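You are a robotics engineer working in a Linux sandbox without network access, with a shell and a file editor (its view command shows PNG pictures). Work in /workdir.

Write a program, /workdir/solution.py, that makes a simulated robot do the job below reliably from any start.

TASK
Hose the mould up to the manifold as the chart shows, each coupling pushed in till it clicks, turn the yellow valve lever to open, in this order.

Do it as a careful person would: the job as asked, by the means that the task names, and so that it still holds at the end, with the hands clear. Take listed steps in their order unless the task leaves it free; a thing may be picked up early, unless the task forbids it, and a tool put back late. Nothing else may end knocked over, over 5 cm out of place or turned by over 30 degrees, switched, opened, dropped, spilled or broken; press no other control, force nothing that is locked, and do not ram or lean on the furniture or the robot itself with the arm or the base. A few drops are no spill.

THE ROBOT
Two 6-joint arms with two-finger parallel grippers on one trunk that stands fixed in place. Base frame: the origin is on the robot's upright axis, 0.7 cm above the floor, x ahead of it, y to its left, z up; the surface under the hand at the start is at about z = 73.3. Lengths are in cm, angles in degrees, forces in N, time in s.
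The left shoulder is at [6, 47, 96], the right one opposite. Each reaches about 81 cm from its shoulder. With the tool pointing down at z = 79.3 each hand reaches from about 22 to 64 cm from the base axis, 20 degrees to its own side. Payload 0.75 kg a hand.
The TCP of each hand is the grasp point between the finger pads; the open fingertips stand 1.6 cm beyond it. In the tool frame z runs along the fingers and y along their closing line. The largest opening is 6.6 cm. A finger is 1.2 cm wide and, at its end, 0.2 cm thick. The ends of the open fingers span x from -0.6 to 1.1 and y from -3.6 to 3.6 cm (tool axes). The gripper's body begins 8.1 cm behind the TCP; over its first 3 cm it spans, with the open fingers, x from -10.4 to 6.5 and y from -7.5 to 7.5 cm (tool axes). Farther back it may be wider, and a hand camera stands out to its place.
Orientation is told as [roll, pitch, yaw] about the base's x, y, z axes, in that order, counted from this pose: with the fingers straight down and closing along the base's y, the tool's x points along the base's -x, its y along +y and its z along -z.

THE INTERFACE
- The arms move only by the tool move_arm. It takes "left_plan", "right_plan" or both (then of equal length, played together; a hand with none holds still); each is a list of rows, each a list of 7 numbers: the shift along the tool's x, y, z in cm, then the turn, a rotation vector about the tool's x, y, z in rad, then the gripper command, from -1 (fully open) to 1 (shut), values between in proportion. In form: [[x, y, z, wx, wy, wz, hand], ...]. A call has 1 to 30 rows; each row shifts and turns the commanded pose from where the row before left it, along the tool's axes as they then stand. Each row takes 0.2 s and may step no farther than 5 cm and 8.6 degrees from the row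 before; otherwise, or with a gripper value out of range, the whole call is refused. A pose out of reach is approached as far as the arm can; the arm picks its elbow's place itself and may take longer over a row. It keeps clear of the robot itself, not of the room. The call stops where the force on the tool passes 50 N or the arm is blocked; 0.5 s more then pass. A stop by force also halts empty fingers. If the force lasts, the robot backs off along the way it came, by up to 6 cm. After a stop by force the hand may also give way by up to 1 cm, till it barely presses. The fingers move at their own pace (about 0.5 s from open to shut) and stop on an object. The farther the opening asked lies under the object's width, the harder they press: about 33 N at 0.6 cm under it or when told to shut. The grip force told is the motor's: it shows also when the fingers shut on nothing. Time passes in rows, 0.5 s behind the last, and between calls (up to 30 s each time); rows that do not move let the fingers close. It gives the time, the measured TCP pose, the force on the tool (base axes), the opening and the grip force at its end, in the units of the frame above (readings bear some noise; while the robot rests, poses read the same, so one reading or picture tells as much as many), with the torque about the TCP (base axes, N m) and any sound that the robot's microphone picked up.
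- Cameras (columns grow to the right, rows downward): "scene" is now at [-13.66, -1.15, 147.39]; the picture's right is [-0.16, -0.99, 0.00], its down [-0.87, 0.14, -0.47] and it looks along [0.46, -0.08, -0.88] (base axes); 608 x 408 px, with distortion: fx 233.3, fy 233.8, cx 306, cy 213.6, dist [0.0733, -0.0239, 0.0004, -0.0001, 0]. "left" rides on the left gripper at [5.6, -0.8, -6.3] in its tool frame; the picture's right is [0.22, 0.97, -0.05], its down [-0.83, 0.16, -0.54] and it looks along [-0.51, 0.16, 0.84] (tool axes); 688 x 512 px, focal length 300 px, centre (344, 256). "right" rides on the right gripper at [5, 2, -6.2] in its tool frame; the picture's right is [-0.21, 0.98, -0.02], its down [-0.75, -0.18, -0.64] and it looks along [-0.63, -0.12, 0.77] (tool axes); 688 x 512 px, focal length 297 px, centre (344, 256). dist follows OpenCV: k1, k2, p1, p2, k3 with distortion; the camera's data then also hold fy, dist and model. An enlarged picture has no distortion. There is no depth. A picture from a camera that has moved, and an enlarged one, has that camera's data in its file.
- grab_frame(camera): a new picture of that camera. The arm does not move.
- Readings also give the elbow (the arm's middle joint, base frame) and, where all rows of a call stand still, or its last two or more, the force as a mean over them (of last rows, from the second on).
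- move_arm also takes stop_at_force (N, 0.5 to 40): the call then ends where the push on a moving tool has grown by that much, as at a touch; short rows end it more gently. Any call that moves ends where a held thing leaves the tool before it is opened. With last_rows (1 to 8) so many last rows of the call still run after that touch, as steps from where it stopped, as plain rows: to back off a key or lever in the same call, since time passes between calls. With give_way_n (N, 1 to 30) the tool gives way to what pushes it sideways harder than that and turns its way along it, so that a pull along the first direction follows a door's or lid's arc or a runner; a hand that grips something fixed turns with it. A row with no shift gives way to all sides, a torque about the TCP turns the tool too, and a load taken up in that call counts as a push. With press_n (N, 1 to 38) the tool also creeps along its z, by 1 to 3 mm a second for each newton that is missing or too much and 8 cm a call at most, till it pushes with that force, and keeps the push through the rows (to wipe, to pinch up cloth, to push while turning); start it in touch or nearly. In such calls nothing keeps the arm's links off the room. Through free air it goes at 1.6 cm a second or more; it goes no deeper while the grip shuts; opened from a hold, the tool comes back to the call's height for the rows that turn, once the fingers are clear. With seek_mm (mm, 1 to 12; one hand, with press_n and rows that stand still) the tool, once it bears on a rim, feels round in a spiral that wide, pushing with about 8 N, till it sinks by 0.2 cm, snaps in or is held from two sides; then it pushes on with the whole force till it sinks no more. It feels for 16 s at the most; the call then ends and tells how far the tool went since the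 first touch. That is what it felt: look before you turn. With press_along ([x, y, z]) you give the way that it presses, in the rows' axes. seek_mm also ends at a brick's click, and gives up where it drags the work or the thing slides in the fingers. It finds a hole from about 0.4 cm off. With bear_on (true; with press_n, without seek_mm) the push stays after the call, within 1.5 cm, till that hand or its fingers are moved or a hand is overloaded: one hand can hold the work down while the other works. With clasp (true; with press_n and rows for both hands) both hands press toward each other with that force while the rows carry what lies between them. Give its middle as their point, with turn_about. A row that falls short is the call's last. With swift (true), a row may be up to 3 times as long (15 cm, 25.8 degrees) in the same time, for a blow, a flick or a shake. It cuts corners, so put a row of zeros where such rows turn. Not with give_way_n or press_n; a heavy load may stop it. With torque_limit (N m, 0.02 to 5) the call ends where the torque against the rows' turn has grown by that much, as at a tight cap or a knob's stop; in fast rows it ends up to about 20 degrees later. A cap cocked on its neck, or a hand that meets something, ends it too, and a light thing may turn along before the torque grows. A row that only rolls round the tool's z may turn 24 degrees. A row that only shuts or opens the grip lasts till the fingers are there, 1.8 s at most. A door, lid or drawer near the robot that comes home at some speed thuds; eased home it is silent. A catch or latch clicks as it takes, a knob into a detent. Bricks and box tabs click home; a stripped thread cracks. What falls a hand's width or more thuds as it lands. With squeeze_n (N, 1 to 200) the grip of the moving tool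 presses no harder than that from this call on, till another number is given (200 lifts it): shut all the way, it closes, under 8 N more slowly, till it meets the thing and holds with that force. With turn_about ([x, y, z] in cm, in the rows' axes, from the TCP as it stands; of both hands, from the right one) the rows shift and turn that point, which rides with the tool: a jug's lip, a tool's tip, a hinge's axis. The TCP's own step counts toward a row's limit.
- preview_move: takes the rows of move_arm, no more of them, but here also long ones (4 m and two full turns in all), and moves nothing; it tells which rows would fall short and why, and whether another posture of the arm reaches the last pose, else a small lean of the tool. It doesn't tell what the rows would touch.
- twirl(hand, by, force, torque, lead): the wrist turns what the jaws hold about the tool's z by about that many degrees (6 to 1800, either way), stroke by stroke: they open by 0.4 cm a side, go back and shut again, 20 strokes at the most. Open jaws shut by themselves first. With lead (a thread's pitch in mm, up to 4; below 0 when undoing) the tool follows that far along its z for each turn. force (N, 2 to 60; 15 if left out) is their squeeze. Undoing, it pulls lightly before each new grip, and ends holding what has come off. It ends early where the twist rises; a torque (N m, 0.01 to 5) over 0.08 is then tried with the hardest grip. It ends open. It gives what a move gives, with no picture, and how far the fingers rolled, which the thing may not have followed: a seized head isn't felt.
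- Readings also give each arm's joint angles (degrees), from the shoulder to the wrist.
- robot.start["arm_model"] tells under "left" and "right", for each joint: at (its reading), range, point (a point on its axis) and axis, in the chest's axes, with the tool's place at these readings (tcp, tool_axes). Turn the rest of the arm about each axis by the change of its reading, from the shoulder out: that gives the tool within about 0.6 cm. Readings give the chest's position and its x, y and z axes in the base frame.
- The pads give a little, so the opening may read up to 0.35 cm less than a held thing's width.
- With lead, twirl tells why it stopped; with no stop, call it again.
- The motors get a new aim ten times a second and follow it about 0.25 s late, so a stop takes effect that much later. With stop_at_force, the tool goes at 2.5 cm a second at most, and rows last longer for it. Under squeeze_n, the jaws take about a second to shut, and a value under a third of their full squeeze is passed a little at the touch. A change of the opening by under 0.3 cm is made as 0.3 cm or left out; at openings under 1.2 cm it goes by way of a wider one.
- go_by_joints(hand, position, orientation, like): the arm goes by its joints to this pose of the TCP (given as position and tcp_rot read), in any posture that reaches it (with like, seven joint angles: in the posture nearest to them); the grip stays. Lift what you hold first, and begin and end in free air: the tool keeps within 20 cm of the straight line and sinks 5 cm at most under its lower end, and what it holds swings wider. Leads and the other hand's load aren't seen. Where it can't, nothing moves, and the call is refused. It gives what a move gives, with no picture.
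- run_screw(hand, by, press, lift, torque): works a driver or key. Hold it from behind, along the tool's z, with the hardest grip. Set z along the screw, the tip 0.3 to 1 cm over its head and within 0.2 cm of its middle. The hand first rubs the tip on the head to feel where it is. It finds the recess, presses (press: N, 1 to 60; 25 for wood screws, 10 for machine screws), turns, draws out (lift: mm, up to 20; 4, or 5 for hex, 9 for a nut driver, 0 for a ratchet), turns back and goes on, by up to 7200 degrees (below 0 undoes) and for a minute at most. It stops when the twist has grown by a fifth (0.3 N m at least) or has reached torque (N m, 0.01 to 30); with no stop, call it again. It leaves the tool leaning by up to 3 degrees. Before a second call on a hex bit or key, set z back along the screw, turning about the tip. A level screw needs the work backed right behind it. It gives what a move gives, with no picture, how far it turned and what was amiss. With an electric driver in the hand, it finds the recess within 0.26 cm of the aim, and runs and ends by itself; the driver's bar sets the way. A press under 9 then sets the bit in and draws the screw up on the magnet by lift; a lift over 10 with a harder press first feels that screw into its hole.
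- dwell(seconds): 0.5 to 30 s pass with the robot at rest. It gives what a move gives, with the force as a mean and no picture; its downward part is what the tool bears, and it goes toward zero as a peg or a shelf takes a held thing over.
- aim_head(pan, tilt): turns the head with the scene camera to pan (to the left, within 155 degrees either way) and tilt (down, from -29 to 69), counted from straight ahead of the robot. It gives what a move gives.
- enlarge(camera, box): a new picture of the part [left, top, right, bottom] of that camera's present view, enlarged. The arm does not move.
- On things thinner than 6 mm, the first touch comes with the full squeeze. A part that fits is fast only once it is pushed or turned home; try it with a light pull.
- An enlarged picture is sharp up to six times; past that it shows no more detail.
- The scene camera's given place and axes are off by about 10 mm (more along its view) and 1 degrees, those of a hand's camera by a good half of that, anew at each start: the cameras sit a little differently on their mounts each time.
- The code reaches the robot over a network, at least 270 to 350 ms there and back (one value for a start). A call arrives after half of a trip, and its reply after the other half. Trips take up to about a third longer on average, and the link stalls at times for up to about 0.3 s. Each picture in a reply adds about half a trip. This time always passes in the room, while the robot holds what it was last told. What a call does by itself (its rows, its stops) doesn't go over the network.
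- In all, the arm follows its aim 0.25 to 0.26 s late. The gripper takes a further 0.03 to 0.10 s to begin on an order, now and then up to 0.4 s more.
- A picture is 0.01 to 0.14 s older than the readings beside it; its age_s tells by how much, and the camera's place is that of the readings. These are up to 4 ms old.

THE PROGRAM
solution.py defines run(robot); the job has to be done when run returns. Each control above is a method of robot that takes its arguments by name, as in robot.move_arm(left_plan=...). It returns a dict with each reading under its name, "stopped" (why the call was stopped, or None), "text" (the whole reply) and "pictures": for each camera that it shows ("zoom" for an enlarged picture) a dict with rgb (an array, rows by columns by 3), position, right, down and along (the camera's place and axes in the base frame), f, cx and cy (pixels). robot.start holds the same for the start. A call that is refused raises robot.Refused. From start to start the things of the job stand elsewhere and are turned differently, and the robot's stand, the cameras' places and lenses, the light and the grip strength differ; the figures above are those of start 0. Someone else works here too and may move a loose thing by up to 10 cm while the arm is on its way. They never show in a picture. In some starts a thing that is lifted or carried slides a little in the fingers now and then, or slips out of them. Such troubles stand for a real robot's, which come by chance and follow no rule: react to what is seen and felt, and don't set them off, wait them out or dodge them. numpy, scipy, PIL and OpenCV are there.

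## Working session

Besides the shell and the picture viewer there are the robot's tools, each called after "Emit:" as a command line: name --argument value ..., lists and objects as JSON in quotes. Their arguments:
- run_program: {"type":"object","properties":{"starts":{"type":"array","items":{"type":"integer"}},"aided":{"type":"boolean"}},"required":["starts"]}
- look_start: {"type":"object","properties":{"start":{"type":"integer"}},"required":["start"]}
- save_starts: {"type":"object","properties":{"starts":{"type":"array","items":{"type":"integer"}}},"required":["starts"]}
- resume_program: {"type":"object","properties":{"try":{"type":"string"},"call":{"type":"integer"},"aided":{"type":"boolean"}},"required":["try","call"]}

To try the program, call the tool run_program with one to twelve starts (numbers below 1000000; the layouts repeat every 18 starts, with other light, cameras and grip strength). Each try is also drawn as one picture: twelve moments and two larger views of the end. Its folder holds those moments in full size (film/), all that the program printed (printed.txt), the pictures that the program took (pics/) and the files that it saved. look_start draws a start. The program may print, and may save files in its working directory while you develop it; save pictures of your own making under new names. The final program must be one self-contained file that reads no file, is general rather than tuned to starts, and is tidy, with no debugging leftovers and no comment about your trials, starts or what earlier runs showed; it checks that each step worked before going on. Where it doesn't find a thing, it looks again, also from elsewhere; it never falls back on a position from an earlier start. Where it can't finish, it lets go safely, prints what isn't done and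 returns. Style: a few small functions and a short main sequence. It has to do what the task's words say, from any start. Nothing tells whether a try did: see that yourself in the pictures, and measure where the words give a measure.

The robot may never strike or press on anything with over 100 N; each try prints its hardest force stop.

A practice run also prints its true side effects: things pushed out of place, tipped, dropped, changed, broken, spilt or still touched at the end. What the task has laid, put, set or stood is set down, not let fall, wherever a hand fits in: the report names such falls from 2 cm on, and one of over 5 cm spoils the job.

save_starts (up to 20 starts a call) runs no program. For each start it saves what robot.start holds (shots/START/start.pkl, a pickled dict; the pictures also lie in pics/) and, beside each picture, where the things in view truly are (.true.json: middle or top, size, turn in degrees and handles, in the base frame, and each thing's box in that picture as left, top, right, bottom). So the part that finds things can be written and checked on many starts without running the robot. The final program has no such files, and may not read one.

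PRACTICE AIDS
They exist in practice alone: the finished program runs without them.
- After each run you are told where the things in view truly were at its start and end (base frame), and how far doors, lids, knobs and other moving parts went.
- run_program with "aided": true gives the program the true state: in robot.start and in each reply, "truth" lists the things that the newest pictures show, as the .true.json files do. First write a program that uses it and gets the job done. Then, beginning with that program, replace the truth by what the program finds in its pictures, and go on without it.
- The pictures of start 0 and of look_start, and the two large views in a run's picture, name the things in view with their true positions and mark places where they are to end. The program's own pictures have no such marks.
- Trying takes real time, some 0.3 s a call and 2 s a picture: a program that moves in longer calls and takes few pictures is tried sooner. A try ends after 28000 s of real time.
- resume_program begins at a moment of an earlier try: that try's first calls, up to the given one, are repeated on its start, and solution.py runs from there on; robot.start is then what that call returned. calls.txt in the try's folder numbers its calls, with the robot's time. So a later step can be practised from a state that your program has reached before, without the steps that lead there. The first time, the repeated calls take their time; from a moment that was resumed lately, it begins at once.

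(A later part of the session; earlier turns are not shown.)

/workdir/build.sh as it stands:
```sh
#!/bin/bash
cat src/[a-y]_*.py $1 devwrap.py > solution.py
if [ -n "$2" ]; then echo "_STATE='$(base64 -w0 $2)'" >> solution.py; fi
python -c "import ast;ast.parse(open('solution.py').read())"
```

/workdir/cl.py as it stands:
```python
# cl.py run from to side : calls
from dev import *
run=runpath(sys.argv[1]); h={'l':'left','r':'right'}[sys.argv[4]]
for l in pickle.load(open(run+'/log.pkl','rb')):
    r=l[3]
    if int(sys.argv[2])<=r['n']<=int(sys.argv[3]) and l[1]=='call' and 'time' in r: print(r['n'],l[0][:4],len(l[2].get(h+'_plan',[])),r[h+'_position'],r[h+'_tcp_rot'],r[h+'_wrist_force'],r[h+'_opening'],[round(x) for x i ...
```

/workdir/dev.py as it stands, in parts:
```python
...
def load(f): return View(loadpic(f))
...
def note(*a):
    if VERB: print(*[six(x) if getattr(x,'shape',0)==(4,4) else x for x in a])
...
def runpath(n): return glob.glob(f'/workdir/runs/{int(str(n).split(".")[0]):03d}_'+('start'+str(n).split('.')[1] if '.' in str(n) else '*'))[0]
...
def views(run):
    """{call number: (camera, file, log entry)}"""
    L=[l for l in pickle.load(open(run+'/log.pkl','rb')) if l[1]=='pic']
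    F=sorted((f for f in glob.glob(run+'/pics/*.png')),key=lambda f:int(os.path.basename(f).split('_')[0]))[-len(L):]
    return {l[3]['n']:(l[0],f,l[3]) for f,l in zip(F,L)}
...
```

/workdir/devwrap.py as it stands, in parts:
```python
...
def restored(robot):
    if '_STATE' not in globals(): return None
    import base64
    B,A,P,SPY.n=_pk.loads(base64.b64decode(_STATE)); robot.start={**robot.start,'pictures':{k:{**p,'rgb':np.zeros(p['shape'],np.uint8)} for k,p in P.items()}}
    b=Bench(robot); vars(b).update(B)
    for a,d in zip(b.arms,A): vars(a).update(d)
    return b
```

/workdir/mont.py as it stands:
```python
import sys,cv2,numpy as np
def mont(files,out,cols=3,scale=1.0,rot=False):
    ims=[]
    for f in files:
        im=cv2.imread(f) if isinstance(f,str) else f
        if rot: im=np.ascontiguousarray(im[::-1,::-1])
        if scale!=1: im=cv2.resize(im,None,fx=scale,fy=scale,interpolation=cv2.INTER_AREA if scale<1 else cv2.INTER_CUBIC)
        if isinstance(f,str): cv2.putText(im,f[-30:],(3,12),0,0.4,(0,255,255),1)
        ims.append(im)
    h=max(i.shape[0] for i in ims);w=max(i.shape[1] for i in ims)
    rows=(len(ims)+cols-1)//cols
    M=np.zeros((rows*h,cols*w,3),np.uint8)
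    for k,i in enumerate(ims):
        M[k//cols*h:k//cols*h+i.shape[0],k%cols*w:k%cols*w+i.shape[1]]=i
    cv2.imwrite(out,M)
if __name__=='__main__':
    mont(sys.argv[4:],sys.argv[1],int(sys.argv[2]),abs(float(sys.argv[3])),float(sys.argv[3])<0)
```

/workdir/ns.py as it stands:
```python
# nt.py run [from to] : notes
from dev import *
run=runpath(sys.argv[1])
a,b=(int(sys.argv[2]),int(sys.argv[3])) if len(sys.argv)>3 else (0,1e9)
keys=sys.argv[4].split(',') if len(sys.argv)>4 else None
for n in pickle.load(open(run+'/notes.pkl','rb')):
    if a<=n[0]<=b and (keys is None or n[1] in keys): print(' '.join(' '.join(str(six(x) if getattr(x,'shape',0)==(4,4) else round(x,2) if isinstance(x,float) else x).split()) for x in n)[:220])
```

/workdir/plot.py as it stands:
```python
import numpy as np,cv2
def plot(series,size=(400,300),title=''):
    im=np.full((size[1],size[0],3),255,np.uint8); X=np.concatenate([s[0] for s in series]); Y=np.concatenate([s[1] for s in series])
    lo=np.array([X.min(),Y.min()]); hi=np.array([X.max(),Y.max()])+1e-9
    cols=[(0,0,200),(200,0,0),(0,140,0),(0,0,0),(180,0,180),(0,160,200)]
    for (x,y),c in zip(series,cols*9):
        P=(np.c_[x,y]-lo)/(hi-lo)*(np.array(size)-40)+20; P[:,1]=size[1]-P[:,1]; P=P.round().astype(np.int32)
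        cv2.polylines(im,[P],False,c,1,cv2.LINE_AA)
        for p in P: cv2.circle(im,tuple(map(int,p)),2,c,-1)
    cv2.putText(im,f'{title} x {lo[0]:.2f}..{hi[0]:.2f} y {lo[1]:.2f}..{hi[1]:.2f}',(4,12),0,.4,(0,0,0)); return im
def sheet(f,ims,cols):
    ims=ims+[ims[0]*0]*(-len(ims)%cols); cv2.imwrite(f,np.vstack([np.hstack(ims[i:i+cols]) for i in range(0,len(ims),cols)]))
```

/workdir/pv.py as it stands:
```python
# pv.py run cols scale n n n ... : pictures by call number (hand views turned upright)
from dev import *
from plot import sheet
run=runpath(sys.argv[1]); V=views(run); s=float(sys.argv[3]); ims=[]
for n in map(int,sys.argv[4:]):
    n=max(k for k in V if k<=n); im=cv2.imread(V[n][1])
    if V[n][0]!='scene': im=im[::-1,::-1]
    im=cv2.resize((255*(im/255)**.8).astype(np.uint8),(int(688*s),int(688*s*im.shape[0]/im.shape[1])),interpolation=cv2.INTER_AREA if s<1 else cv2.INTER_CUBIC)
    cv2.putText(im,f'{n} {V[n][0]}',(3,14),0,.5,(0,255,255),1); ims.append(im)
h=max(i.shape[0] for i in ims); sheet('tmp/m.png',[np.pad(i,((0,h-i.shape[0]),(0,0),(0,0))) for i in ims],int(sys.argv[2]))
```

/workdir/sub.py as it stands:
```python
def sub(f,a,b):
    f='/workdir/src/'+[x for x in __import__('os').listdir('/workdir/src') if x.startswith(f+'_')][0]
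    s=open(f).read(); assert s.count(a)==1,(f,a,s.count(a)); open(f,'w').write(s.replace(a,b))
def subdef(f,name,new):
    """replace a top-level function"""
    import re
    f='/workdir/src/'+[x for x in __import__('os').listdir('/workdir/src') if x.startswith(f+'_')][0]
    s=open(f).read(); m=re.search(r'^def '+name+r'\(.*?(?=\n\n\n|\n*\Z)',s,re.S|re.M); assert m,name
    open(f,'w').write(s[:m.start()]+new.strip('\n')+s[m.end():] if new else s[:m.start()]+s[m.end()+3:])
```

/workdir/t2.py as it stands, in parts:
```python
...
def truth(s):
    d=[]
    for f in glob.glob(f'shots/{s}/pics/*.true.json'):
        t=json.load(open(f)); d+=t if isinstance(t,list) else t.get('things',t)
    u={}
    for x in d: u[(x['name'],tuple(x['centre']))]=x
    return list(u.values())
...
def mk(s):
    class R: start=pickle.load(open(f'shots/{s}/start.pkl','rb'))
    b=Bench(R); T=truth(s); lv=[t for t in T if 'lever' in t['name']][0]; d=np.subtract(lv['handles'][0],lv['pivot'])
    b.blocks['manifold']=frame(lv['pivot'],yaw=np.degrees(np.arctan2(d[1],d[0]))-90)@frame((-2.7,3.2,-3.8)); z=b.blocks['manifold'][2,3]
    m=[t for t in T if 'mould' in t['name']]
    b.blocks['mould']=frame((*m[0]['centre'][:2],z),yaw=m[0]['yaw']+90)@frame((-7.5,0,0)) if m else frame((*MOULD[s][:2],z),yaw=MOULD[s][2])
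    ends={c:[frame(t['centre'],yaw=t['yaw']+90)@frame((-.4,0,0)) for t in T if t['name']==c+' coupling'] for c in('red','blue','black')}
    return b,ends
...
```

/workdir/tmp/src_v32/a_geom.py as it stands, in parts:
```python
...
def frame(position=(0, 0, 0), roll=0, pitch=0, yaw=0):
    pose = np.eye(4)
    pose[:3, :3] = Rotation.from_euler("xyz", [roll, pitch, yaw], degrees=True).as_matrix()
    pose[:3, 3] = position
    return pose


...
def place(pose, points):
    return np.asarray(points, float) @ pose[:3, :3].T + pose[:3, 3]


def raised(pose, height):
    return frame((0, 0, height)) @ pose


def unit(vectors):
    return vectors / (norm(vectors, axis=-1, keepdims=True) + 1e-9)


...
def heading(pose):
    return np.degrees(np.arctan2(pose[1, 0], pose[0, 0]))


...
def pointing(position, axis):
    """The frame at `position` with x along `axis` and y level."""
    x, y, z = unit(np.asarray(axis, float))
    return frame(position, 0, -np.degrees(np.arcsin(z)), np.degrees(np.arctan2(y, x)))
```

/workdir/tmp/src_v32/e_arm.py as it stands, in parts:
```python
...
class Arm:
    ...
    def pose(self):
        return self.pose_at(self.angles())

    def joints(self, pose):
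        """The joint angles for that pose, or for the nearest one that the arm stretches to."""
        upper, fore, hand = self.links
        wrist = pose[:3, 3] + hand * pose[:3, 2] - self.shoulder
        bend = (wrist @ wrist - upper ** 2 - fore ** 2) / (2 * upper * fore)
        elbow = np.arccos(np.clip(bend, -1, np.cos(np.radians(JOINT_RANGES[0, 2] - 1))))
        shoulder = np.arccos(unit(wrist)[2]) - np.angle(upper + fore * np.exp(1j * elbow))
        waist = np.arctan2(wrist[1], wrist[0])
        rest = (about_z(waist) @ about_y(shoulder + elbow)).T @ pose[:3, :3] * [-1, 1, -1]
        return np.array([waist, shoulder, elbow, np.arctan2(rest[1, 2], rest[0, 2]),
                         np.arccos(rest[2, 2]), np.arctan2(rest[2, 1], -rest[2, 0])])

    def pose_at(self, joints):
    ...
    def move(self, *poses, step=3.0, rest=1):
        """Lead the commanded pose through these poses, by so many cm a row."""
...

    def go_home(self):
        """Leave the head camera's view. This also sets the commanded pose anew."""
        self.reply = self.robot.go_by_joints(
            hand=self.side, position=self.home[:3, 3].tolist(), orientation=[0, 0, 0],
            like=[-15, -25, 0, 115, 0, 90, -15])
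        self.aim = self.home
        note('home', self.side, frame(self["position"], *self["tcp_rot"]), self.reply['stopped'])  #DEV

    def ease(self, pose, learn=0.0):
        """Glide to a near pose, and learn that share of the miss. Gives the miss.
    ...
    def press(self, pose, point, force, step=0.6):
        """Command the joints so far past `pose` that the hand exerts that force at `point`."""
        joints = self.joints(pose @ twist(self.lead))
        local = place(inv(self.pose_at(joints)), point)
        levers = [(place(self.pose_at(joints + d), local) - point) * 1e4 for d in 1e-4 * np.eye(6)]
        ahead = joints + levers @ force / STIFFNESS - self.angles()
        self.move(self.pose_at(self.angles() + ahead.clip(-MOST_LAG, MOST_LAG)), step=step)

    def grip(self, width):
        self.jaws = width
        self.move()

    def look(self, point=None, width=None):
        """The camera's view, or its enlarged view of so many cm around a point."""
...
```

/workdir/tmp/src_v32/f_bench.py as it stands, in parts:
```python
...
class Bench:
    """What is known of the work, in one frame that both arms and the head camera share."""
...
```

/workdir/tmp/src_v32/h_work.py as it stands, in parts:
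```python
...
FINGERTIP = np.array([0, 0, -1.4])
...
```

View /workdir/tmp/m.png

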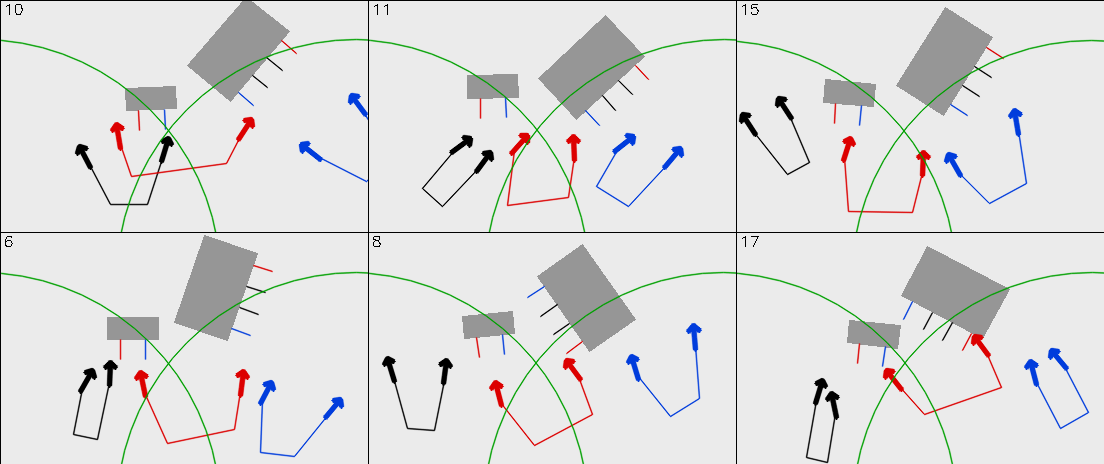

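```bash
cd /workdir && python su.py 34; python - <<'E'
from dev import *
from t2 import truth
for s in (10,11,13,0):
    print(s,[(t['name'],{k:v for k,v in t.items() if k not in('name','box')}) for t in truth(s) if t['name']=='red hose'])
E
ls runs/034_start10/film runs/034_start11/film
```

```text
034_start10 @40 3 r0.6 t28 F8 FAIL did not click in port 3 | @78 3 r0.8 t16 F16 | @111 2 r0.9 t16 F20 | @145 shift red r t22 FAIL is not where it was seen | @153 TUG red r t16 op0.63 | @166 shift red r t22 | @185 RET l0.9 t16 h17 F20 | @216 FLO r0.6 t16 F20 | @247 1 r1.0 t16 F24 | @280 TUG red l t22 op0.55 | @293 4 r0.6 t16 STOP FAIL he right arm was stopped | @324 TUG black r t22 op0.0 LOST2 STOP | @364 ? F40 STOP FAIL did not click in port 3 | @388 ? F36 STOP FAIL did not click in port 3
034_start11 @46 shift black l t22 | @67 3 r1.0 t16 F20 | @100 2 r1.0 t16 F28 | @133 shift red r t28 | @155 RET l1.0 t16 F20 | @186 shift blue r t16 | @205 FLO l0.7 t22 F24 | @237 1 r0.9 t16 F28 | @271 TUG red l t22 op0.65 | @284 4 r0.9 t16 STOP FAIL he right arm was stopped | @312 4 r0.9 t16 h26 STOP FAIL he right arm was stopped | @340 TUG red r t28 op0.0 | @353 TUG red r t28 op0.65
10 [('red hose', {'centre': [33.3, -2.5, 74.4], 'corners': [[42.0, -18.2, 74.8], [39.9, 11.9, 74.8], [31.8, 9.1, 74.3], [35.2, -14.5, 74.3]], 'top_z': 74.8})]
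11 [('red hose', {'centre': [29.0, 0.3, 73.8], 'corners': [[38.4, 5.4, 74.2], [24.7, 7.1, 73.7], [26.6, -8.1, 73.7], [36.9, -9.7, 74.2]], 'top_z': 74.2})]
13 [('red hose', {'centre': [25.6, -14.3, 74.3], 'corners': [[35.3, -6.0, 74.7], [22.0, -6.9, 74.2], [24.1, -24.0, 74.2], [33.5, -26.3, 74.7]], 'top_z': 74.7})]
0 [('red hose', {'centre': [38.7, -10.9, 73.8], 'corners': [[48.7, -21.8, 74.2], [46.7, -0.6, 74.2], [33.9, -4.4, 73.7], [39.0, -20.8, 73.7]], 'top_z': 74.2})]
runs/034_start10/film:
00_0s.png
01_30s.png
02_60s.png
03_102s.png
04_151s.png
05_189s.png
06_263s.png
07_334s.png
08_462s.png
09_636s.png
10_708s.png
11_805s.png

runs/034_start11/film:
00_0s.png
01_21s.png
02_52s.png
03_95s.png
04_126s.png
05_160s.png
06_199s.png
07_249s.png
08_322s.png
09_449s.png
10_557s.png
11_685s.png
```

```bash
cd /workdir && python ns.py 34.11 284 340 sight,run,STOP,route | cut -c1-170; python cl.py 34.11 298 306 r; rm -f tmp/m.png; python pv.py 34.11 2 0.8 303 331; ls runs/034_start11/ | head -30
```

```text
297 route [39.67 -3.76 87.9 ] [ 56.19 -16.25 87.9 ] [ 54.71 -28.73 87.9 ] 31.18
300 sight [ 0.11 -0.08 -1.36 -0.22 22.2 -0.53] [ 53.72 -19.09 78.84 0.17 0.2 42.83] 43
302 run -1 [-0.18 3.75 -0.34 2.34 0.51 0.38] [-17.9, 3.8, 7.3]
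303 sight [ 0.07 -0.07 -1.29 -0.1 23.66 -0.26] [ 53.74 -19.11 78.84 0.25 0.15 42.82] 39
304 STOP ['stopped in row 4 (right hand): the arm was blocked; the commanded pose is now the measured one']
305 route [ 52.66 -25.48 87.9 ] [ 55.22 -23.77 87.9 ] [39.77 -4.05 87.9 ] 41.25
325 route [39.71 -5. 87.9 ] [ 56.24 -16.91 87.9 ] [ 54.77 -28.81 87.9 ] 31.18
328 sight [-0.34 -0.03 -0.91 -0.42 4.06 -2.41] [ 53.73 -19.1 78.83 0.21 0.17 42.8 ] 44
330 run -1 [-0.8 3.71 -0.56 2.05 1.67 0.79] [-28.8, -3.9, 10.9]
331 sight [-0.23 -0.08 -1.05 -0.07 7.05 -0.69] [ 53.75 -19.07 78.86 0.2 0.23 42.89] 26
333 STOP ['stopped in row 5 (right hand): the force on the tool passed its limit at 50 N (the readings are from after the stop); the commanded pose is now the measured on
334 route [ 53.17 -25.27 87.9 ] [ 55.61 -21.18 87.9 ] [40.05 -5.09 87.9 ] 36.0
298 move 30 [54.11, -24.84, 80.94] [2.8, -18.2, 41.2] [1.2, 10.3, 11.2] 1.75 [21, 36, 0, 88, 14, 40, -29] 
299 move 2 [54.12, -24.84, 80.91] [2.8, -18.2, 41.2] [1.2, 11.5, 10.5] 1.75 [21, 36, 0, 88, 14, 40, -29] 
301 move 3 [53.79, -25.25, 80.59] [3.9, -23.8, 40.4] [9.2, 16.6, 6.0] 1.76 [20, 34, 0, 94, 22, 32, -38] 
302 move 5 [54.55, -24.89, 80.13] [4.0, -22.8, 40.4] [-17.9, 3.8, 7.3] 1.8 [20, 36, 0, 91, 21, 34, -36] 
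304 move 4 [54.19, -25.06, 80.3] [3.9, -25.3, 41.2] [-7.0, -0.5, 2.9] 1.84 [20, 35, 0, 94, 25, 31, -42] stopped in row 4 (right hand): the arm was blocked; the comm
305 move 6 [53.15, -25.4, 80.67] [4.0, -27.0, 40.6] [18.9, 13.8, -0.7] 1.84 [20, 32, 0, 99, 29, 28, -46] 
306 move 30 [39.91, -4.37, 79.32] [1.4, -11.9, -5.7] [2.0, 1.1, 3.9] 1.66 [55, 45, 0, 73, -12, 55, 67] 
calls.txt
film
film.png
log.pkl
notes.pkl
notes.txt
pics
printed.txt
solution.py
state100.pkl
state133.pkl
state155.pkl
state186.pkl
state205.pkl
state237.pkl
state271.pkl
state284.pkl
state312.pkl
state340.pkl
state353.pkl
state366.pkl
state46.pkl
state67.pkl
```

View /workdir/tmp/m.png

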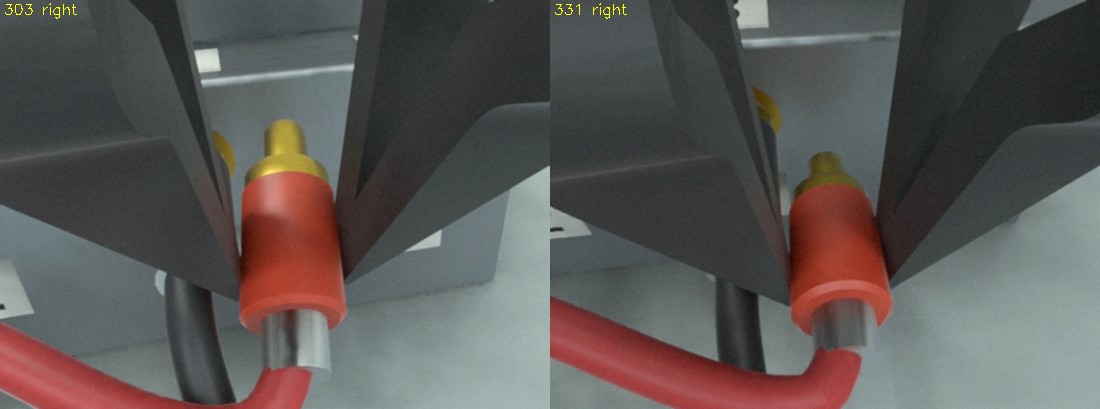

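```bash
cd /workdir && python ns.py 34.11 0 46 sight | cut -c1-100; rm -f tmp/m.png; python - <<'E'
from dev import *
from plot import sheet
run=runpath('34.11'); N=pickle.load(open(run+'/notes.pkl','rb')); V=views(run)
ns=[n[0] for n in N if n[1]=='sight' and n[0]<46 and n[3]=='mould']
ims=[cv2.resize((255*(cv2.imread(V[n][1])[::-1,::-1]/255)**.7).astype(np.uint8),(516,384)) for n in ns[:6]]
sheet('tmp/m.png',ims,3)
E
```

```text
14 sight left manifold [ 38.69 22.47 89.57 -20.1 1.1 -38.5 ] [51.23 11.31 78.92 -0.49 2.29 2.04]
16 sight left manifold [ 29.28 19.15 90.67 20.1 1.4 -38.6 ] [51.52 12.37 78.96 -0.2 0.58 2.97]
18 sight left manifold [ 38.88 13.19 93.42 1.1 -31.3 0.6 ] [51.23 11.94 78.86 -0.64 0.73 3.24]
20 sight left manifold [ 39.29 3.46 89.35 -18.9 -0.1 41.2 ] [50.69 11.77 78.77 0.25 1.86 2.89]
22 sight left mould [ 42.78 -10.27 91.45 -18.9 -31.1 4.2 ] [ 54.15 -17.64 78.75 0.83 1.95 45.55]
24 sight left mould [ 36.99 -9.31 92.82 -17.6 -21.1 3.6 ] [ 54.12 -17.34 78.59 1.13 1.72 45.49]
26 sight left mould [ 42.87 -10.3 91.62 -19. -31.2 4. ] [ 54.17 -17.66 78.77 0.85 1.93 45.52]
30 sight right manifold [ 39.46 6.01 91.64 18.2 -31.1 1.8 ] [50.8 10.78 78.93 1.81 1.39 -0.82]
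32 sight right manifold [29.89 9.52 92.58 18.7 0.2 1.1 ] [50.61 10.94 78.84 1.75 1.46 -0.35]
34 sight right manifold [36.71 -3.04 91.48 19.6 2.3 40.9 ] [51.29 11.11 79.59 2.27 1.21 -0.57]
36 sight right manifold [ 32.62 8.72 96.02 -20.5 -30.7 41.6 ] [50.36 10.89 78.3 1.51 1.47 -0.17]
38 sight right mould [ 32.97 -10.74 89.66 -21.3 1.1 4.5 ] [ 53.07 -18.52 78.21 2.2 0.03 41.81]
40 sight right mould [ 38.76 -18.85 87.43 18.8 1.6 4.2 ] [ 53.98 -18.73 79.23 1.72 -0.69 41.15]
42 sight right mould [ 45.73 -24.32 91.77 0.6 -30.4 44.2 ] [ 54.22 -18.71 79.5 1.64 -1.06 41.13]
44 sight right mould [ 53.88 -31.73 88. 20.8 0.4 84. ] [ 54.2 -18.29 79.58 1.66 -1.52 42.32]
```

View /workdir/tmp/m.png

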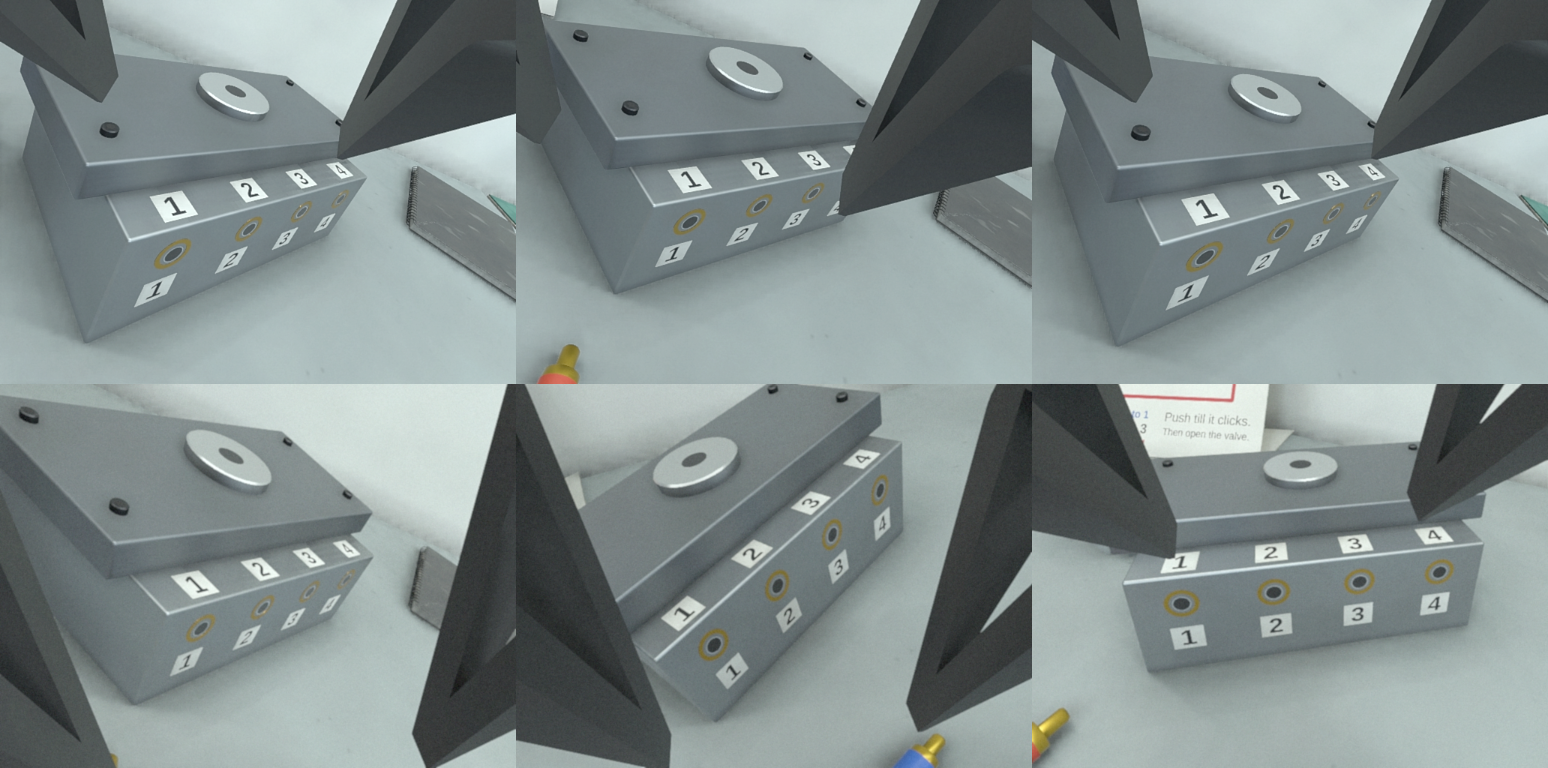

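```bash
cd /workdir && python - <<'E'
from dev import *
st=pickle.load(open('shots/0/start.pkl','rb')); m=st['arm_model']['left']
print({k:np.round(v,1).tolist() for k,v in m.items() if k in('range','at')})
from t2 import mk
b,_=mk(0); print(b.arms[0].links,b.arms[0].shoulder)
for s in range(20):
    class R: start=pickle.load(open(f'shots/{s}/start.pkl','rb'))
    b=Bench(R); print(s,[a.given_mount[:3,3].round(1).tolist() for a in b.arms],end='; ')
E
ls runs/032_start22/film; python -c "
import cv2
print(cv2.imread('/workdir/runs/032_start22/film.png').shape,cv2.imread('/workdir/runs/034_start11/film/00_0s.png').shape)"
```

```text
{'at': [60.7, 17.8, 0.0, 66.8, -0.0, 96.6, 60.5], 'range': [[-175.0, 175.0], [-104.0, 70.0], [0.0, 0.0], [2.0, 178.0], [-175.0, 175.0], [-105.0, 126.0], [-175.0, 175.0]]}
[30.59 29.99 19.97] [ 5.99 47.   96.01]
0 [[-5.6, -0.9, 6.3], [-5.0, 2.0, 6.1]]; 1 [[-5.3, -2.1, 6.5], [-5.1, 1.7, 6.3]]; 2 [[-5.1, -1.5, 6.4], [-5.1, 2.0, 6.5]]; 3 [[-4.7, -1.1, 6.3], [-4.9, 1.1, 6.6]]; 4 [[-5.4, -1.5, 6.8], [-4.9, 1.6, 6.1]]; 5 [[-5.2, -1.7, 6.7], [-4.8, 1.8, 6.6]]; 6 [[-5.0, -0.8, 6.4], [-5.5, 0.8, 6.4]]; 7 [[-5.2, -1.9, 6.7], [-5.3, 1.1, 6.6]]; 8 [[-4.8, -0.8, 6.4], [-4.7, 0.5, 6.1]]; 9 [[-5.3, -1.7, 6.8], [-4.9, 1.4, 6.6]]; 10 [[-4.8, -1.9, 6.8], [-5.4, 1.1, 6.4]]; 11 [[-5.1, -1.9, 6.4], [-5.2, 0.8, 6.4]]; 12 [[-5.0, -1.5, 6.2], [-4.9, 0.8, 6.4]]; 13 [[-5.2, -1.1, 6.4], [-5.6, 0.9, 6.7]]; 14 [[-4.9, -1.3, 6.2], [-4.8, 1.1, 6.5]]; 15 [[-5.4, -1.3, 6.3], [-4.8, 1.4, 6.5]]; 16 [[-4.8, -1.7, 6.4], [-4.5, 1.3, 6.4]]; 17 [[-5.4, -1.4, 6.6], [-4.9, 0.9, 6.3]]; 18 [[-4.6, -1.9, 6.3], [-5.4, 0.9, 6.3]]; 19 [[-5.1, -1.4, 6.7], [-5.1, 1.7, 6.5]]; 00_0s.png
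01_15s.png
02_50s.png
03_80s.png
04_113s.png
05_142s.png
06_192s.png
07_245s.png
08_305s.png
09_377s.png
10_492s.png
11_597s.png
(1000, 1280, 3) (400, 640, 3)
```

View /workdir/runs/034_start11/film/10_557s.png

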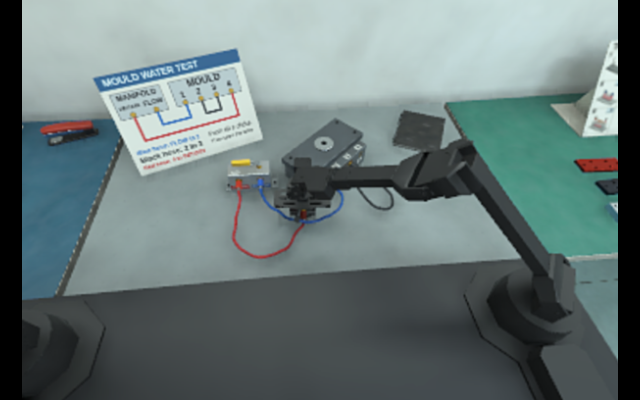

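```bash
cd /workdir && rm -f tmp/m.png && python - <<'E'
from dev import *
from plot import sheet
ims=[cv2.imread(f'start0/pics/000_{c}.png') for c in('left','right')]
s=cv2.imread('shots/0/pics/000_scene.png'); ims.append(cv2.resize(s[60:220,190:405],(688,512),interpolation=cv2.INTER_CUBIC))
f=cv2.imread('runs/034_start11/film.png'); ims.append(cv2.resize(f[600:,640:],(688,512)))
sheet('tmp/m.png',[cv2.resize((255*(i/255)**.7).astype(np.uint8),None,fx=.8,fy=.8) for i in ims],2)
E
```

```text
(no output)
```

View /workdir/tmp/m.png

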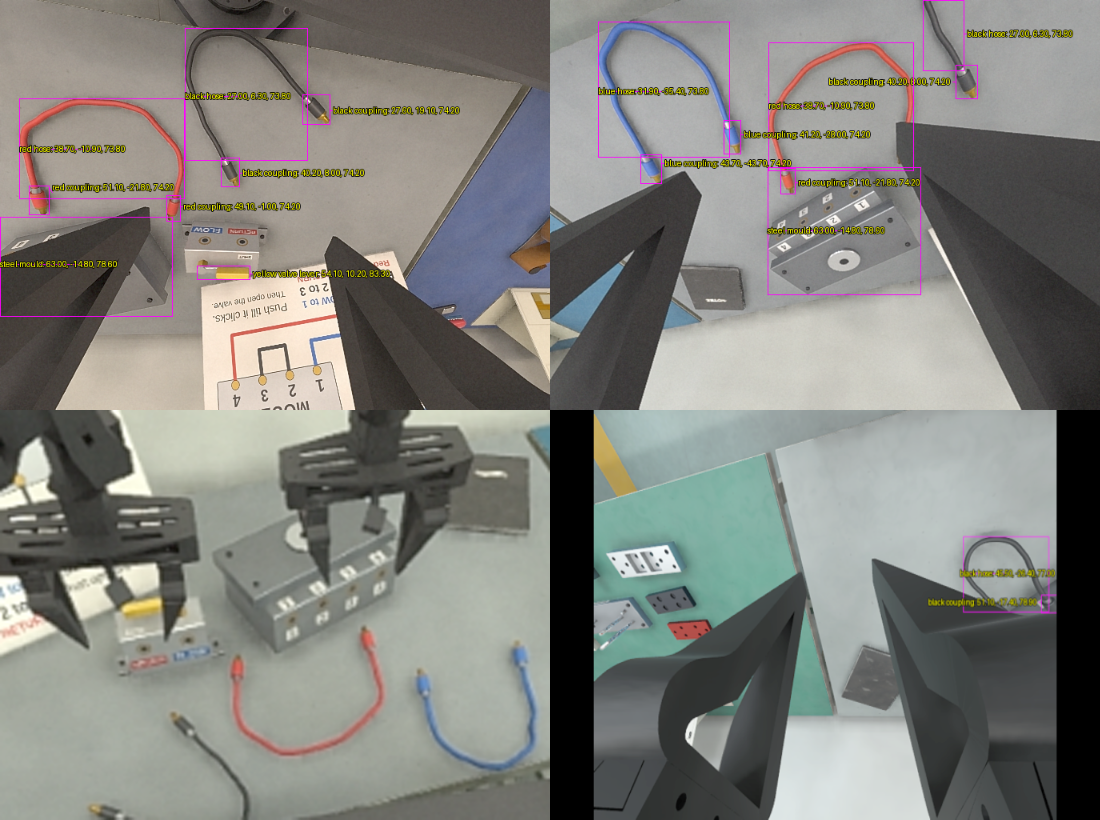

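```bash
cd /workdir && cat > tmp/ed.py <<'E'
from sub import *
sub('e','''        return np.array([waist, shoulder, elbow, np.arctan2(rest[1, 2], rest[0, 2]),
                         np.arccos(rest[2, 2]), np.arctan2(rest[2, 1], -rest[2, 0])])
''','''        way = np.copysign(1, rest[0, 2])
        return np.array([waist, shoulder, elbow, np.arctan2(way * rest[1, 2], way * rest[0, 2]),
                         way * np.arccos(rest[2, 2]),
                         np.arctan2(way * rest[2, 1], -way * rest[2, 0])])
''')
sub('e','''    def go_home(self):
        """Leave the head camera's view. This also sets the commanded pose anew."""
        self.reply = self.robot.go_by_joints(
            hand=self.side, position=self.home[:3, 3].tolist(), orientation=[0, 0, 0],
            like=[-15, -25, 0, 115, 0, 90, -15])
        self.aim = self.home
        note('home', self.side, frame(self["position"], *self["tcp_rot"]), self.reply['stopped'])  #DEV
''','''    def swing(self, pose):
        """Go by the joints. This also sets the commanded pose anew."""
        self.reply = self.robot.go_by_joints(
            hand=self.side, position=pose[:3, 3].tolist(),
            orientation=Rotation.from_matrix(pose[:3, :3]).as_euler("xyz", degrees=True).tolist(),
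            like=np.degrees(np.insert(self.joints(pose), 2, 0)).tolist())
        self.aim = pose
        note('home', self.side, frame(self["position"], *self["tcp_rot"]), self.reply['stopped'])  #DEV

    def go_home(self):
        self.swing(self.home)
''')
E
PYTHONPATH=. python tmp/ed.py
cat > m6.py <<'E'


def run(robot):
    bench=restored(robot); L,R=bench.arms; M=bench.blocks['mould']; Q=M[:3,:3]
    def radial(a,p): return heading(pointing(p,place(M,p)-a.shoulder))-heading(M)
    pl,pr=(4.2,11.7,3.3),(0,10.5,0.5)
    PL=M@frame(pl,0,-78,radial(L,pl))@frame(yaw=-90)@frame(-FINGERTIP)
    PR=M@frame(pr,0,-45,radial(R,pr)+18)@frame(-FINGERTIP)
    print(np.degrees(L.joints(PL)),np.degrees(R.joints(PR)))
    def show(t,a): print(t,a.side[0],place(inv(M)@a.pose(),FINGERTIP),(-Q.T@a['wrist_force']).round(0),round(norm(a['wrist_force'])),a['opening'],(a.reply['stopped'] or '')[28:60])
    L.grip(6); L.swing(raised(PL@frame((0,0,6)),14)); print(L['joint angles'])
    L.lead=np.zeros(6); L.move(PL@frame((0,0,6))); L.ease(PL@frame((0,0,3)),learn=1); L.look(); L.ease(PL); show('at',L); L.grip(0); show('shut',L); L.look()
    R.jaws=0; R.lead=np.zeros(6); back=lambda d: frame(-d*Q[:,0])@PR
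    R.move(raised(back(5),14),back(5)); R.ease(back(2),learn=1); R.ease(back(0)); show('at',R)
    bench.look(M[:3,3],60)
    start={a:a.pose() for a in (L,R)}; F={L:20,R:20}; way={L:unit(np.array([.2,1,.25])),R:unit(np.array([1,.27,.2]))}
    for i in range(16):
        for a in (L,R):
            tip=place(a.pose(),FINGERTIP); goal=frame(tip-place(start[a],FINGERTIP))@start[a]
            try: a.press(goal,tip,F[a]*Q@way[a],step=.4)
            except Stopped: F[a]-=10
            else: F[a]+=np.clip(.7*(44-norm(a['wrist_force'])),-5,8)
            show(f'{F[a]:.0f}',a)
        if L['opening']<1 or norm(tip-place(start[R],FINGERTIP))>4: break
    for a in (L,R):
        with suppress(Stopped): a.move(a.pose(),step=.6)
    L.look(); L.grip(6)
    for a in (L,R):
        with suppress(Stopped): p=a.pose()@frame((0,0,5)); a.move(p,raised(p,14),step=1.5)
        a.go_home()
E
./build.sh m6.py runs/016_start11/state46.pkl
```

```text
(no output)
```

Emit:
resume_program --try "016_start11" --call 46 --aided true

```text
start 11: the program crashed; ended at 100 s after 9 calls; force stops 0; side effects: wt mould is still touched; picture: runs/036_start11/film.png
truly, at the start (base frame, cm): black hose middle [30.3, 22.7, 73.9]; black coupling middle [39.9, 18.4, 74.2], turned -143.0 degrees; black coupling middle [35.8, 12.9, 74.2], turned -126.0 degrees; red hose middle [29.0, 0.3, 73.8]; red coupling middle [40.1, 3.8, 74.2], turned -132.0 degrees; red coupling middle [39.3, -9.5, 74.2], turned -86.0 degrees; blue hose middle [30.1, -21.9, 73.9]; blue coupling middle [40.3, -22.3, 74.2], turned -141.0 degrees; blue coupling middle [36.8, -34.4, 74.2], turned -130.0 degrees; yellow valve lever middle [54.2, 12.1, 83.3], turned to 0.0 degrees (shut 0.0, open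 90.0); steel mould middle [59.5, -13.5, 78.6], turned -47.0 degrees
truly, at the end (base frame, cm): black hose middle [30.3, 22.7, 73.9]; black coupling middle [39.9, 18.4, 74.2], turned -143.0 degrees; black coupling middle [35.8, 12.9, 74.2], turned -126.0 degrees; red hose middle [29.0, 0.3, 73.8]; red coupling middle [40.1, 3.8, 74.2], turned -132.0 degrees; red coupling middle [39.3, -9.5, 74.2], turned -86.0 degrees; blue hose middle [30.1, -21.9, 73.9]; blue coupling middle [40.3, -22.3, 74.2], turned -141.0 degrees; blue coupling middle [36.8, -34.4, 74.2], turned -130.0 degrees; yellow valve lever middle [54.2, 12.1, 83.3], turned to 0.0 degrees (shut 0.0, open 90.0); steel mould middle [59.5, -13.5, 78.6], turned -47.0 degrees; hose chart middle [76.6, 29.9, 86.4], turned -68.0 degrees
truly, parts that move: yellow valve lever turns from 0 (shut) to 90 (open) degrees: 0 at the start, 0 to 0 on the way, 0 at the end
[-51.86  65.72  71.07   0.   -34.79  90.  ] [ 34.68  43.95  97.42 -78.45 -17.56  59.87]
[51.9, 26.9, 0.0, 101.7, 0.1, -25.3, -90.1]
at l [ 4.38 11.62  3.14] [  0. -12.  -5.] 13 5.99 
shut l [ 4.42 11.65  3.02] [ -1. -11.  -4.] 12 2.84 
Traceback (most recent call last):
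  File "solution.py", line 1415, in run
    try: _run(SPY)
         ~~~~^^^^^
  File "solution.py", line 1379, in run
    R.move(raised(back(5),14),back(5)); R.ease(back(2),learn=1); R.ease(back(0)); show('at',R)
    ~~~~~~^^^^^^^^^^^^^^^^^^^^^^^^^^^^
  File "solution.py", line 617, in move
    raise Stopped(f"the {self.side} arm was stopped")
<run_path>.Stopped: the right arm was stopped
```

```bash
cd /workdir && grep STOP runs/036_start11/notes.txt | cut -c1-400; python cl.py 36 53 56 r; rm -f tmp/m.png; python pv.py 36 2 0.7 51 54
```

```text
55 STOP [None, 'row 24 (row 24: joint 4 at its end (1 is at the shoulder); short by 0.5 cm and 2.0 degrees)']
53 move 0 [27.11, -51.96, 107.71] [0.4, 1.0, 0.4] [8.3, -0.8, 5.8] 6.61 [-13, -26, 0, 112, 0, 95, -14] 
55 move 27 [42.87, -15.49, 84.08] [-12.8, -45.4, 57.3] [1.4, 0.5, 4.0] 0.0 [41, 21, 0, 123, -175, 10, 164] 
```

View /workdir/tmp/m.png

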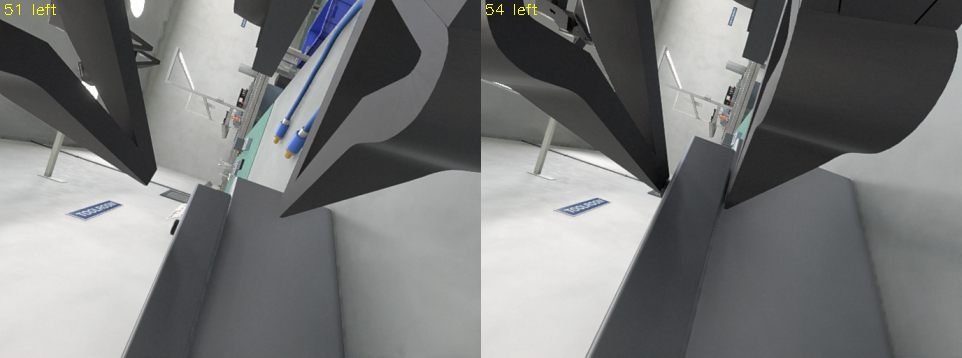

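```bash
cd /workdir && sed -i 's/PR=M@frame(pr,0,-45,radial(R,pr)+18)/PR=M@frame(pr,0,-26,radial(R,pr))/' m6.py && ./build.sh m6.py runs/016_start11/state46.pkl
```

```text
(no output)
```

Emit:
resume_program --try "016_start11" --call 46 --aided true

```text
start 11: the program ran to its end; ended at 162 s after 44 calls; force stops 0; side effects: none; picture: runs/037_start11/film.png
truly, at the start (base frame, cm): black hose middle [30.3, 22.7, 73.9]; black coupling middle [39.9, 18.4, 74.2], turned -143.0 degrees; black coupling middle [35.8, 12.9, 74.2], turned -126.0 degrees; red hose middle [29.0, 0.3, 73.8]; red coupling middle [40.1, 3.8, 74.2], turned -132.0 degrees; red coupling middle [39.3, -9.5, 74.2], turned -86.0 degrees; blue hose middle [30.1, -21.9, 73.9]; blue coupling middle [40.3, -22.3, 74.2], turned -141.0 degrees; blue coupling middle [36.8, -34.4, 74.2], turned -130.0 degrees; yellow valve lever middle [54.2, 12.1, 83.3], turned to 0.0 degrees (shut 0.0, open 90.0); steel mould middle [59.5, -13.5, 78.6], turned -47.0 degrees
truly, at the end (base frame, cm): black hose middle [30.3, 22.7, 73.9]; black coupling middle [39.9, 18.4, 74.2], turned -143.0 degrees; black coupling middle [35.8, 12.9, 74.2], turned -126.0 degrees; red hose middle [29.0, 0.3, 73.8]; red coupling middle [40.1, 3.8, 74.2], turned -132.0 degrees; red coupling middle [39.3, -9.5, 74.2], turned -86.0 degrees; blue hose middle [30.1, -21.9, 73.9]; blue coupling middle [40.3, -22.3, 74.2], turned -141.0 degrees; blue coupling middle [36.8, -34.4, 74.2], turned -130.0 degrees; yellow valve lever middle [54.2, 12.1, 83.3], turned to 0.0 degrees (shut 0.0, open 90.0)
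truly, parts that move: yellow valve lever turns from 0 (shut) to 90 (open) degrees: 0 at the start, 0 to 0 on the way, 0 at the end
[-51.86  65.72  71.07   0.   -34.79  90.  ] [41.4  44.71 84.73  0.   24.56 -0.  ]
[51.9, 26.9, 0.0, 101.7, 0.1, -25.3, -90.1]
at l [ 4.34 11.65  3.14] [  0. -12.  -5.] 13 5.99 
shut l [ 4.42 11.64  3.02] [ -1. -12.  -6.] 13 2.84 
at r [-0.24 10.55  0.23] [15.  1. -2.] 15 0.0 
28 l [ 4.41 11.64  2.99] [ 2. -4. -4.] 6 2.84 
28 r [-0.07 11.66  0.33] [29.  3.  2.] 29 0.0 
36 l [ 4.44 11.63  2.98] [ 3. -2. -4.] 5 2.84 
31 r [-0.05 11.69  0.35] [39.  8.  4.] 40 0.0 
44 l [ 4.45 11.63  2.98] [ 3. -5. -7.] 9 2.84 
32 r [-0.03 11.7   0.36] [41.  8.  3.] 42 0.0 
52 l [ 4.46 11.64  2.97] [ 5.  2. -4.] 6 2.84 
33 r [-0.02 11.71  0.36] [42.  7.  1.] 43 0.0 
60 l [ 4.46 11.64  2.97] [ 7. 10. -1.] 12 2.83 
29 r [-0.01 11.73  0.37] [48.  8.  3.] 49 0.0 
68 l [ 4.46 11.65  2.97] [ 9. 10. -2.] 14 2.83 
34 r [-0.01 11.73  0.36] [36.  8.  1.] 37 0.0 
76 l [ 4.47 11.66  2.98] [11. 19.  1.] 22 2.83 
33 r [ 0.   11.74  0.37] [44.  9.  3.] 45 0.0 
84 l [ 4.57 11.71  2.96] [ 9. 17. -0.] 19 2.84 
34 r [-0.01 11.73  0.37] [42.  9.  4.] 44 0.0 
92 l [ 5.03 12.07  2.78] [ 9.  3. -2.] 10 2.39 
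34 r [-0.   11.72  0.37] [42.  8.  4.] 43 0.0 
100 l [ 5.18 12.31  2.77] [13. 20. -1.] 24 2.36 
31 r [-0.01 11.75  0.38] [48.  9.  2.] 49 0.0 
108 l [ 5.45 12.64  2.83] [12. 16. -1.] 20 2.29 
34 r [-0.02 11.75  0.37] [39.  8. -2.] 40 0.0 
98 l [12.15 13.64  1.67] [1. 0. 2.] 2 0.0 : the held thing left the tool; 
42 r [-0.09 11.73  0.3 ] [7. 0. 0.] 7 0.0
```

```bash
cd /workdir && for r in 024 027; do echo == $r; awk '/^def run\(robot\)/{c++} c==1' runs/${r}_start11/solution.py | awk '/^import pickle/{exit} {print}' | cut -c1-200 | head -14; tail -n 6 runs/${r}_start11/printed.txt | cut -c1-160; done; echo; tail -n 14 runs/020_start11/printed.txt | cut -c1-200
```

```text
== 024
def run(robot):
    bench=restored(robot); L,R=bench.arms; M=bench.blocks['mould']; Q=M[:3,:3]; a=R
    def tr():
        v=bench.look(M[:3,3],45); p=find_block(v,'mould',M@frame((1,0,0),yaw=-5),3,1); print('seen',p is not None and six(inv(M)@p))
    NAIL=(0.05,0,-1.4)
    at=lambda p,t: M@frame(p,pitch=-t)@frame(np.negative(NAIL))
    a.jaws=0; a.move(at((-4,9.8,14),15),at((-4,9.8,0),15)); a.lead=np.zeros(6); a.ease(at((-2.5,9.8,-1),15),learn=1); print(a.ease(at((-.3,9.8,-1),15))); a.lead*=0
    way=unit(np.array((1,0,.3))); F=np.zeros(3); t=15
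    try:
        for i in range(22):
            got=-Q.T@a['wrist_force']; nail=place(inv(M)@a.pose(),NAIL)
            print(t,F.round(),nail,round(six(inv(M)@a.pose())[4],1),got,round(norm(got)),a['joint angles'][1::2])
            F+=np.clip(.5*(45*way-got),-8,8)
            if norm(got)>38: t+=2
15 [32. -0. 19.] [-0.35  9.66 -1.09] -15.0 [38.45 -0.59 13.2 ] 41 [39.0, 85.4, 40.0]
17 [34.  0. 19.] [-0.19  9.64 -1.15] -16.6 [22.11  0.91  5.9 ] 23 [38.5, 86.7, 37.6]
17 [42. -0. 23.] [-0.19  9.64 -1.14] -16.6 [29.49  0.49  8.6 ] 31 [38.5, 86.7, 37.5]
17 [49. -1. 25.] [-0.19  9.63 -1.14] -16.6 [46.24  0.91  9.2 ] 47 [38.5, 86.7, 37.5]
stopped in row 3 (right hand): the arm was blocked (hand on something outside); the commanded pose is now the measured one
seen [ 0.1  -0.16 -0.14 -0.09 -0.12  0.1 ]
== 027
def run(robot):
    bench=restored(robot); L,R=bench.arms; M=bench.blocks['mould']; Q=M[:3,:3]; a=R
    def tr():
        v=bench.look(M[:3,3],45); p=find_block(v,'mould',M@frame((1,0,0),yaw=-5),3,1); print('seen',p is not None and six(inv(M)@p))
    NAIL=(0.05,0,-1.4); Y,Z=10,0
    at=lambda p,t: M@frame(p,pitch=-t)@frame(np.negative(NAIL))
    t=16; a.jaws=0; a.move(at((-4,Y,14),t),at((-4,Y,Z+1),t)); a.lead=np.zeros(6); a.ease(at((-2.3,Y,Z),t),learn=1); a.ease(at((-.3,Y,Z),t)); a.lead*=0
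    S=np.array([-1,1,-1])
    for i in range(7):
        way=a.pose()[:3,:3].T@Q@unit(np.array((1,.15,.2)))*S
        rows=[[0,0,0,0,-.012*(i>0),0,1]]*(6 if i else 15)
        a.reply=robot.move_arm(right_plan=rows,press_n=36,press_along=way.tolist(),turn_about=(NAIL*S).tolist())
        got=-Q.T@a['wrist_force']; print(a.reply['time'],place(inv(M)@a.pose(),NAIL),round(six(inv(M)@a.pose())[4],1),got.round(),Q.T@a['torque'],a['joint angles'][1::2],a.reply['stopped'],{k:v for k,
        if i==1: print([l for l in a.reply['text'].split('\n') if not l.startswith(('left_','right_','chest','head'))])
91.1 [-0.37  9.68 -0.22] -12.2 [-0.  1. -2.] [-0.03  0.03  0.05] [39.3, 82.0, 45.7] stopped in row 5 (right hand): the force on the tool passed its limit at 50 
seen [ 0.13 -0.21 -0.19 -0.13 -0.09  0.08]

12.690359803323432 3.344892888470447
-2.1017423798842936 0.5397655283941595
right 15 [-0.67 11.72 -0.74] [-20.    -2.46   6.3 ]
left 15 [13.55 14.01  2.29] [-9.7  31.76  7.9 ]
right 33 [-0.62 11.72 -0.74] [-32.52 -10.08   4.1 ]
left 28 [13.59 13.99  2.25] [-15.39  34.3    3.6 ]
right 41 [-0.27 12.09 -0.44] [-37.53 -12.4    6.1 ]
left 39 [14.03 13.88  2.23] [-17.68  34.92  -1.  ]
right 47 [-0.15 12.3  -0.32] [-43.86 -13.35   4.3 ]
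stopped in row 4 (left hand): the arm was blocked (hand on something outside); the command
left 24 [15.05 13.91  2.36] [-1.2   7.38  6.  ]
right 57 [-0.17 12.39 -0.31] [-8.65 -3.3   2.  ]
left 40 [15.04 13.87  2.3 ] [-15.39  25.17  -8.9 ]
seen [ 0.16  0.06 -0.    0.02 -0.03 -0.8 ] 0.9695945945945946
```

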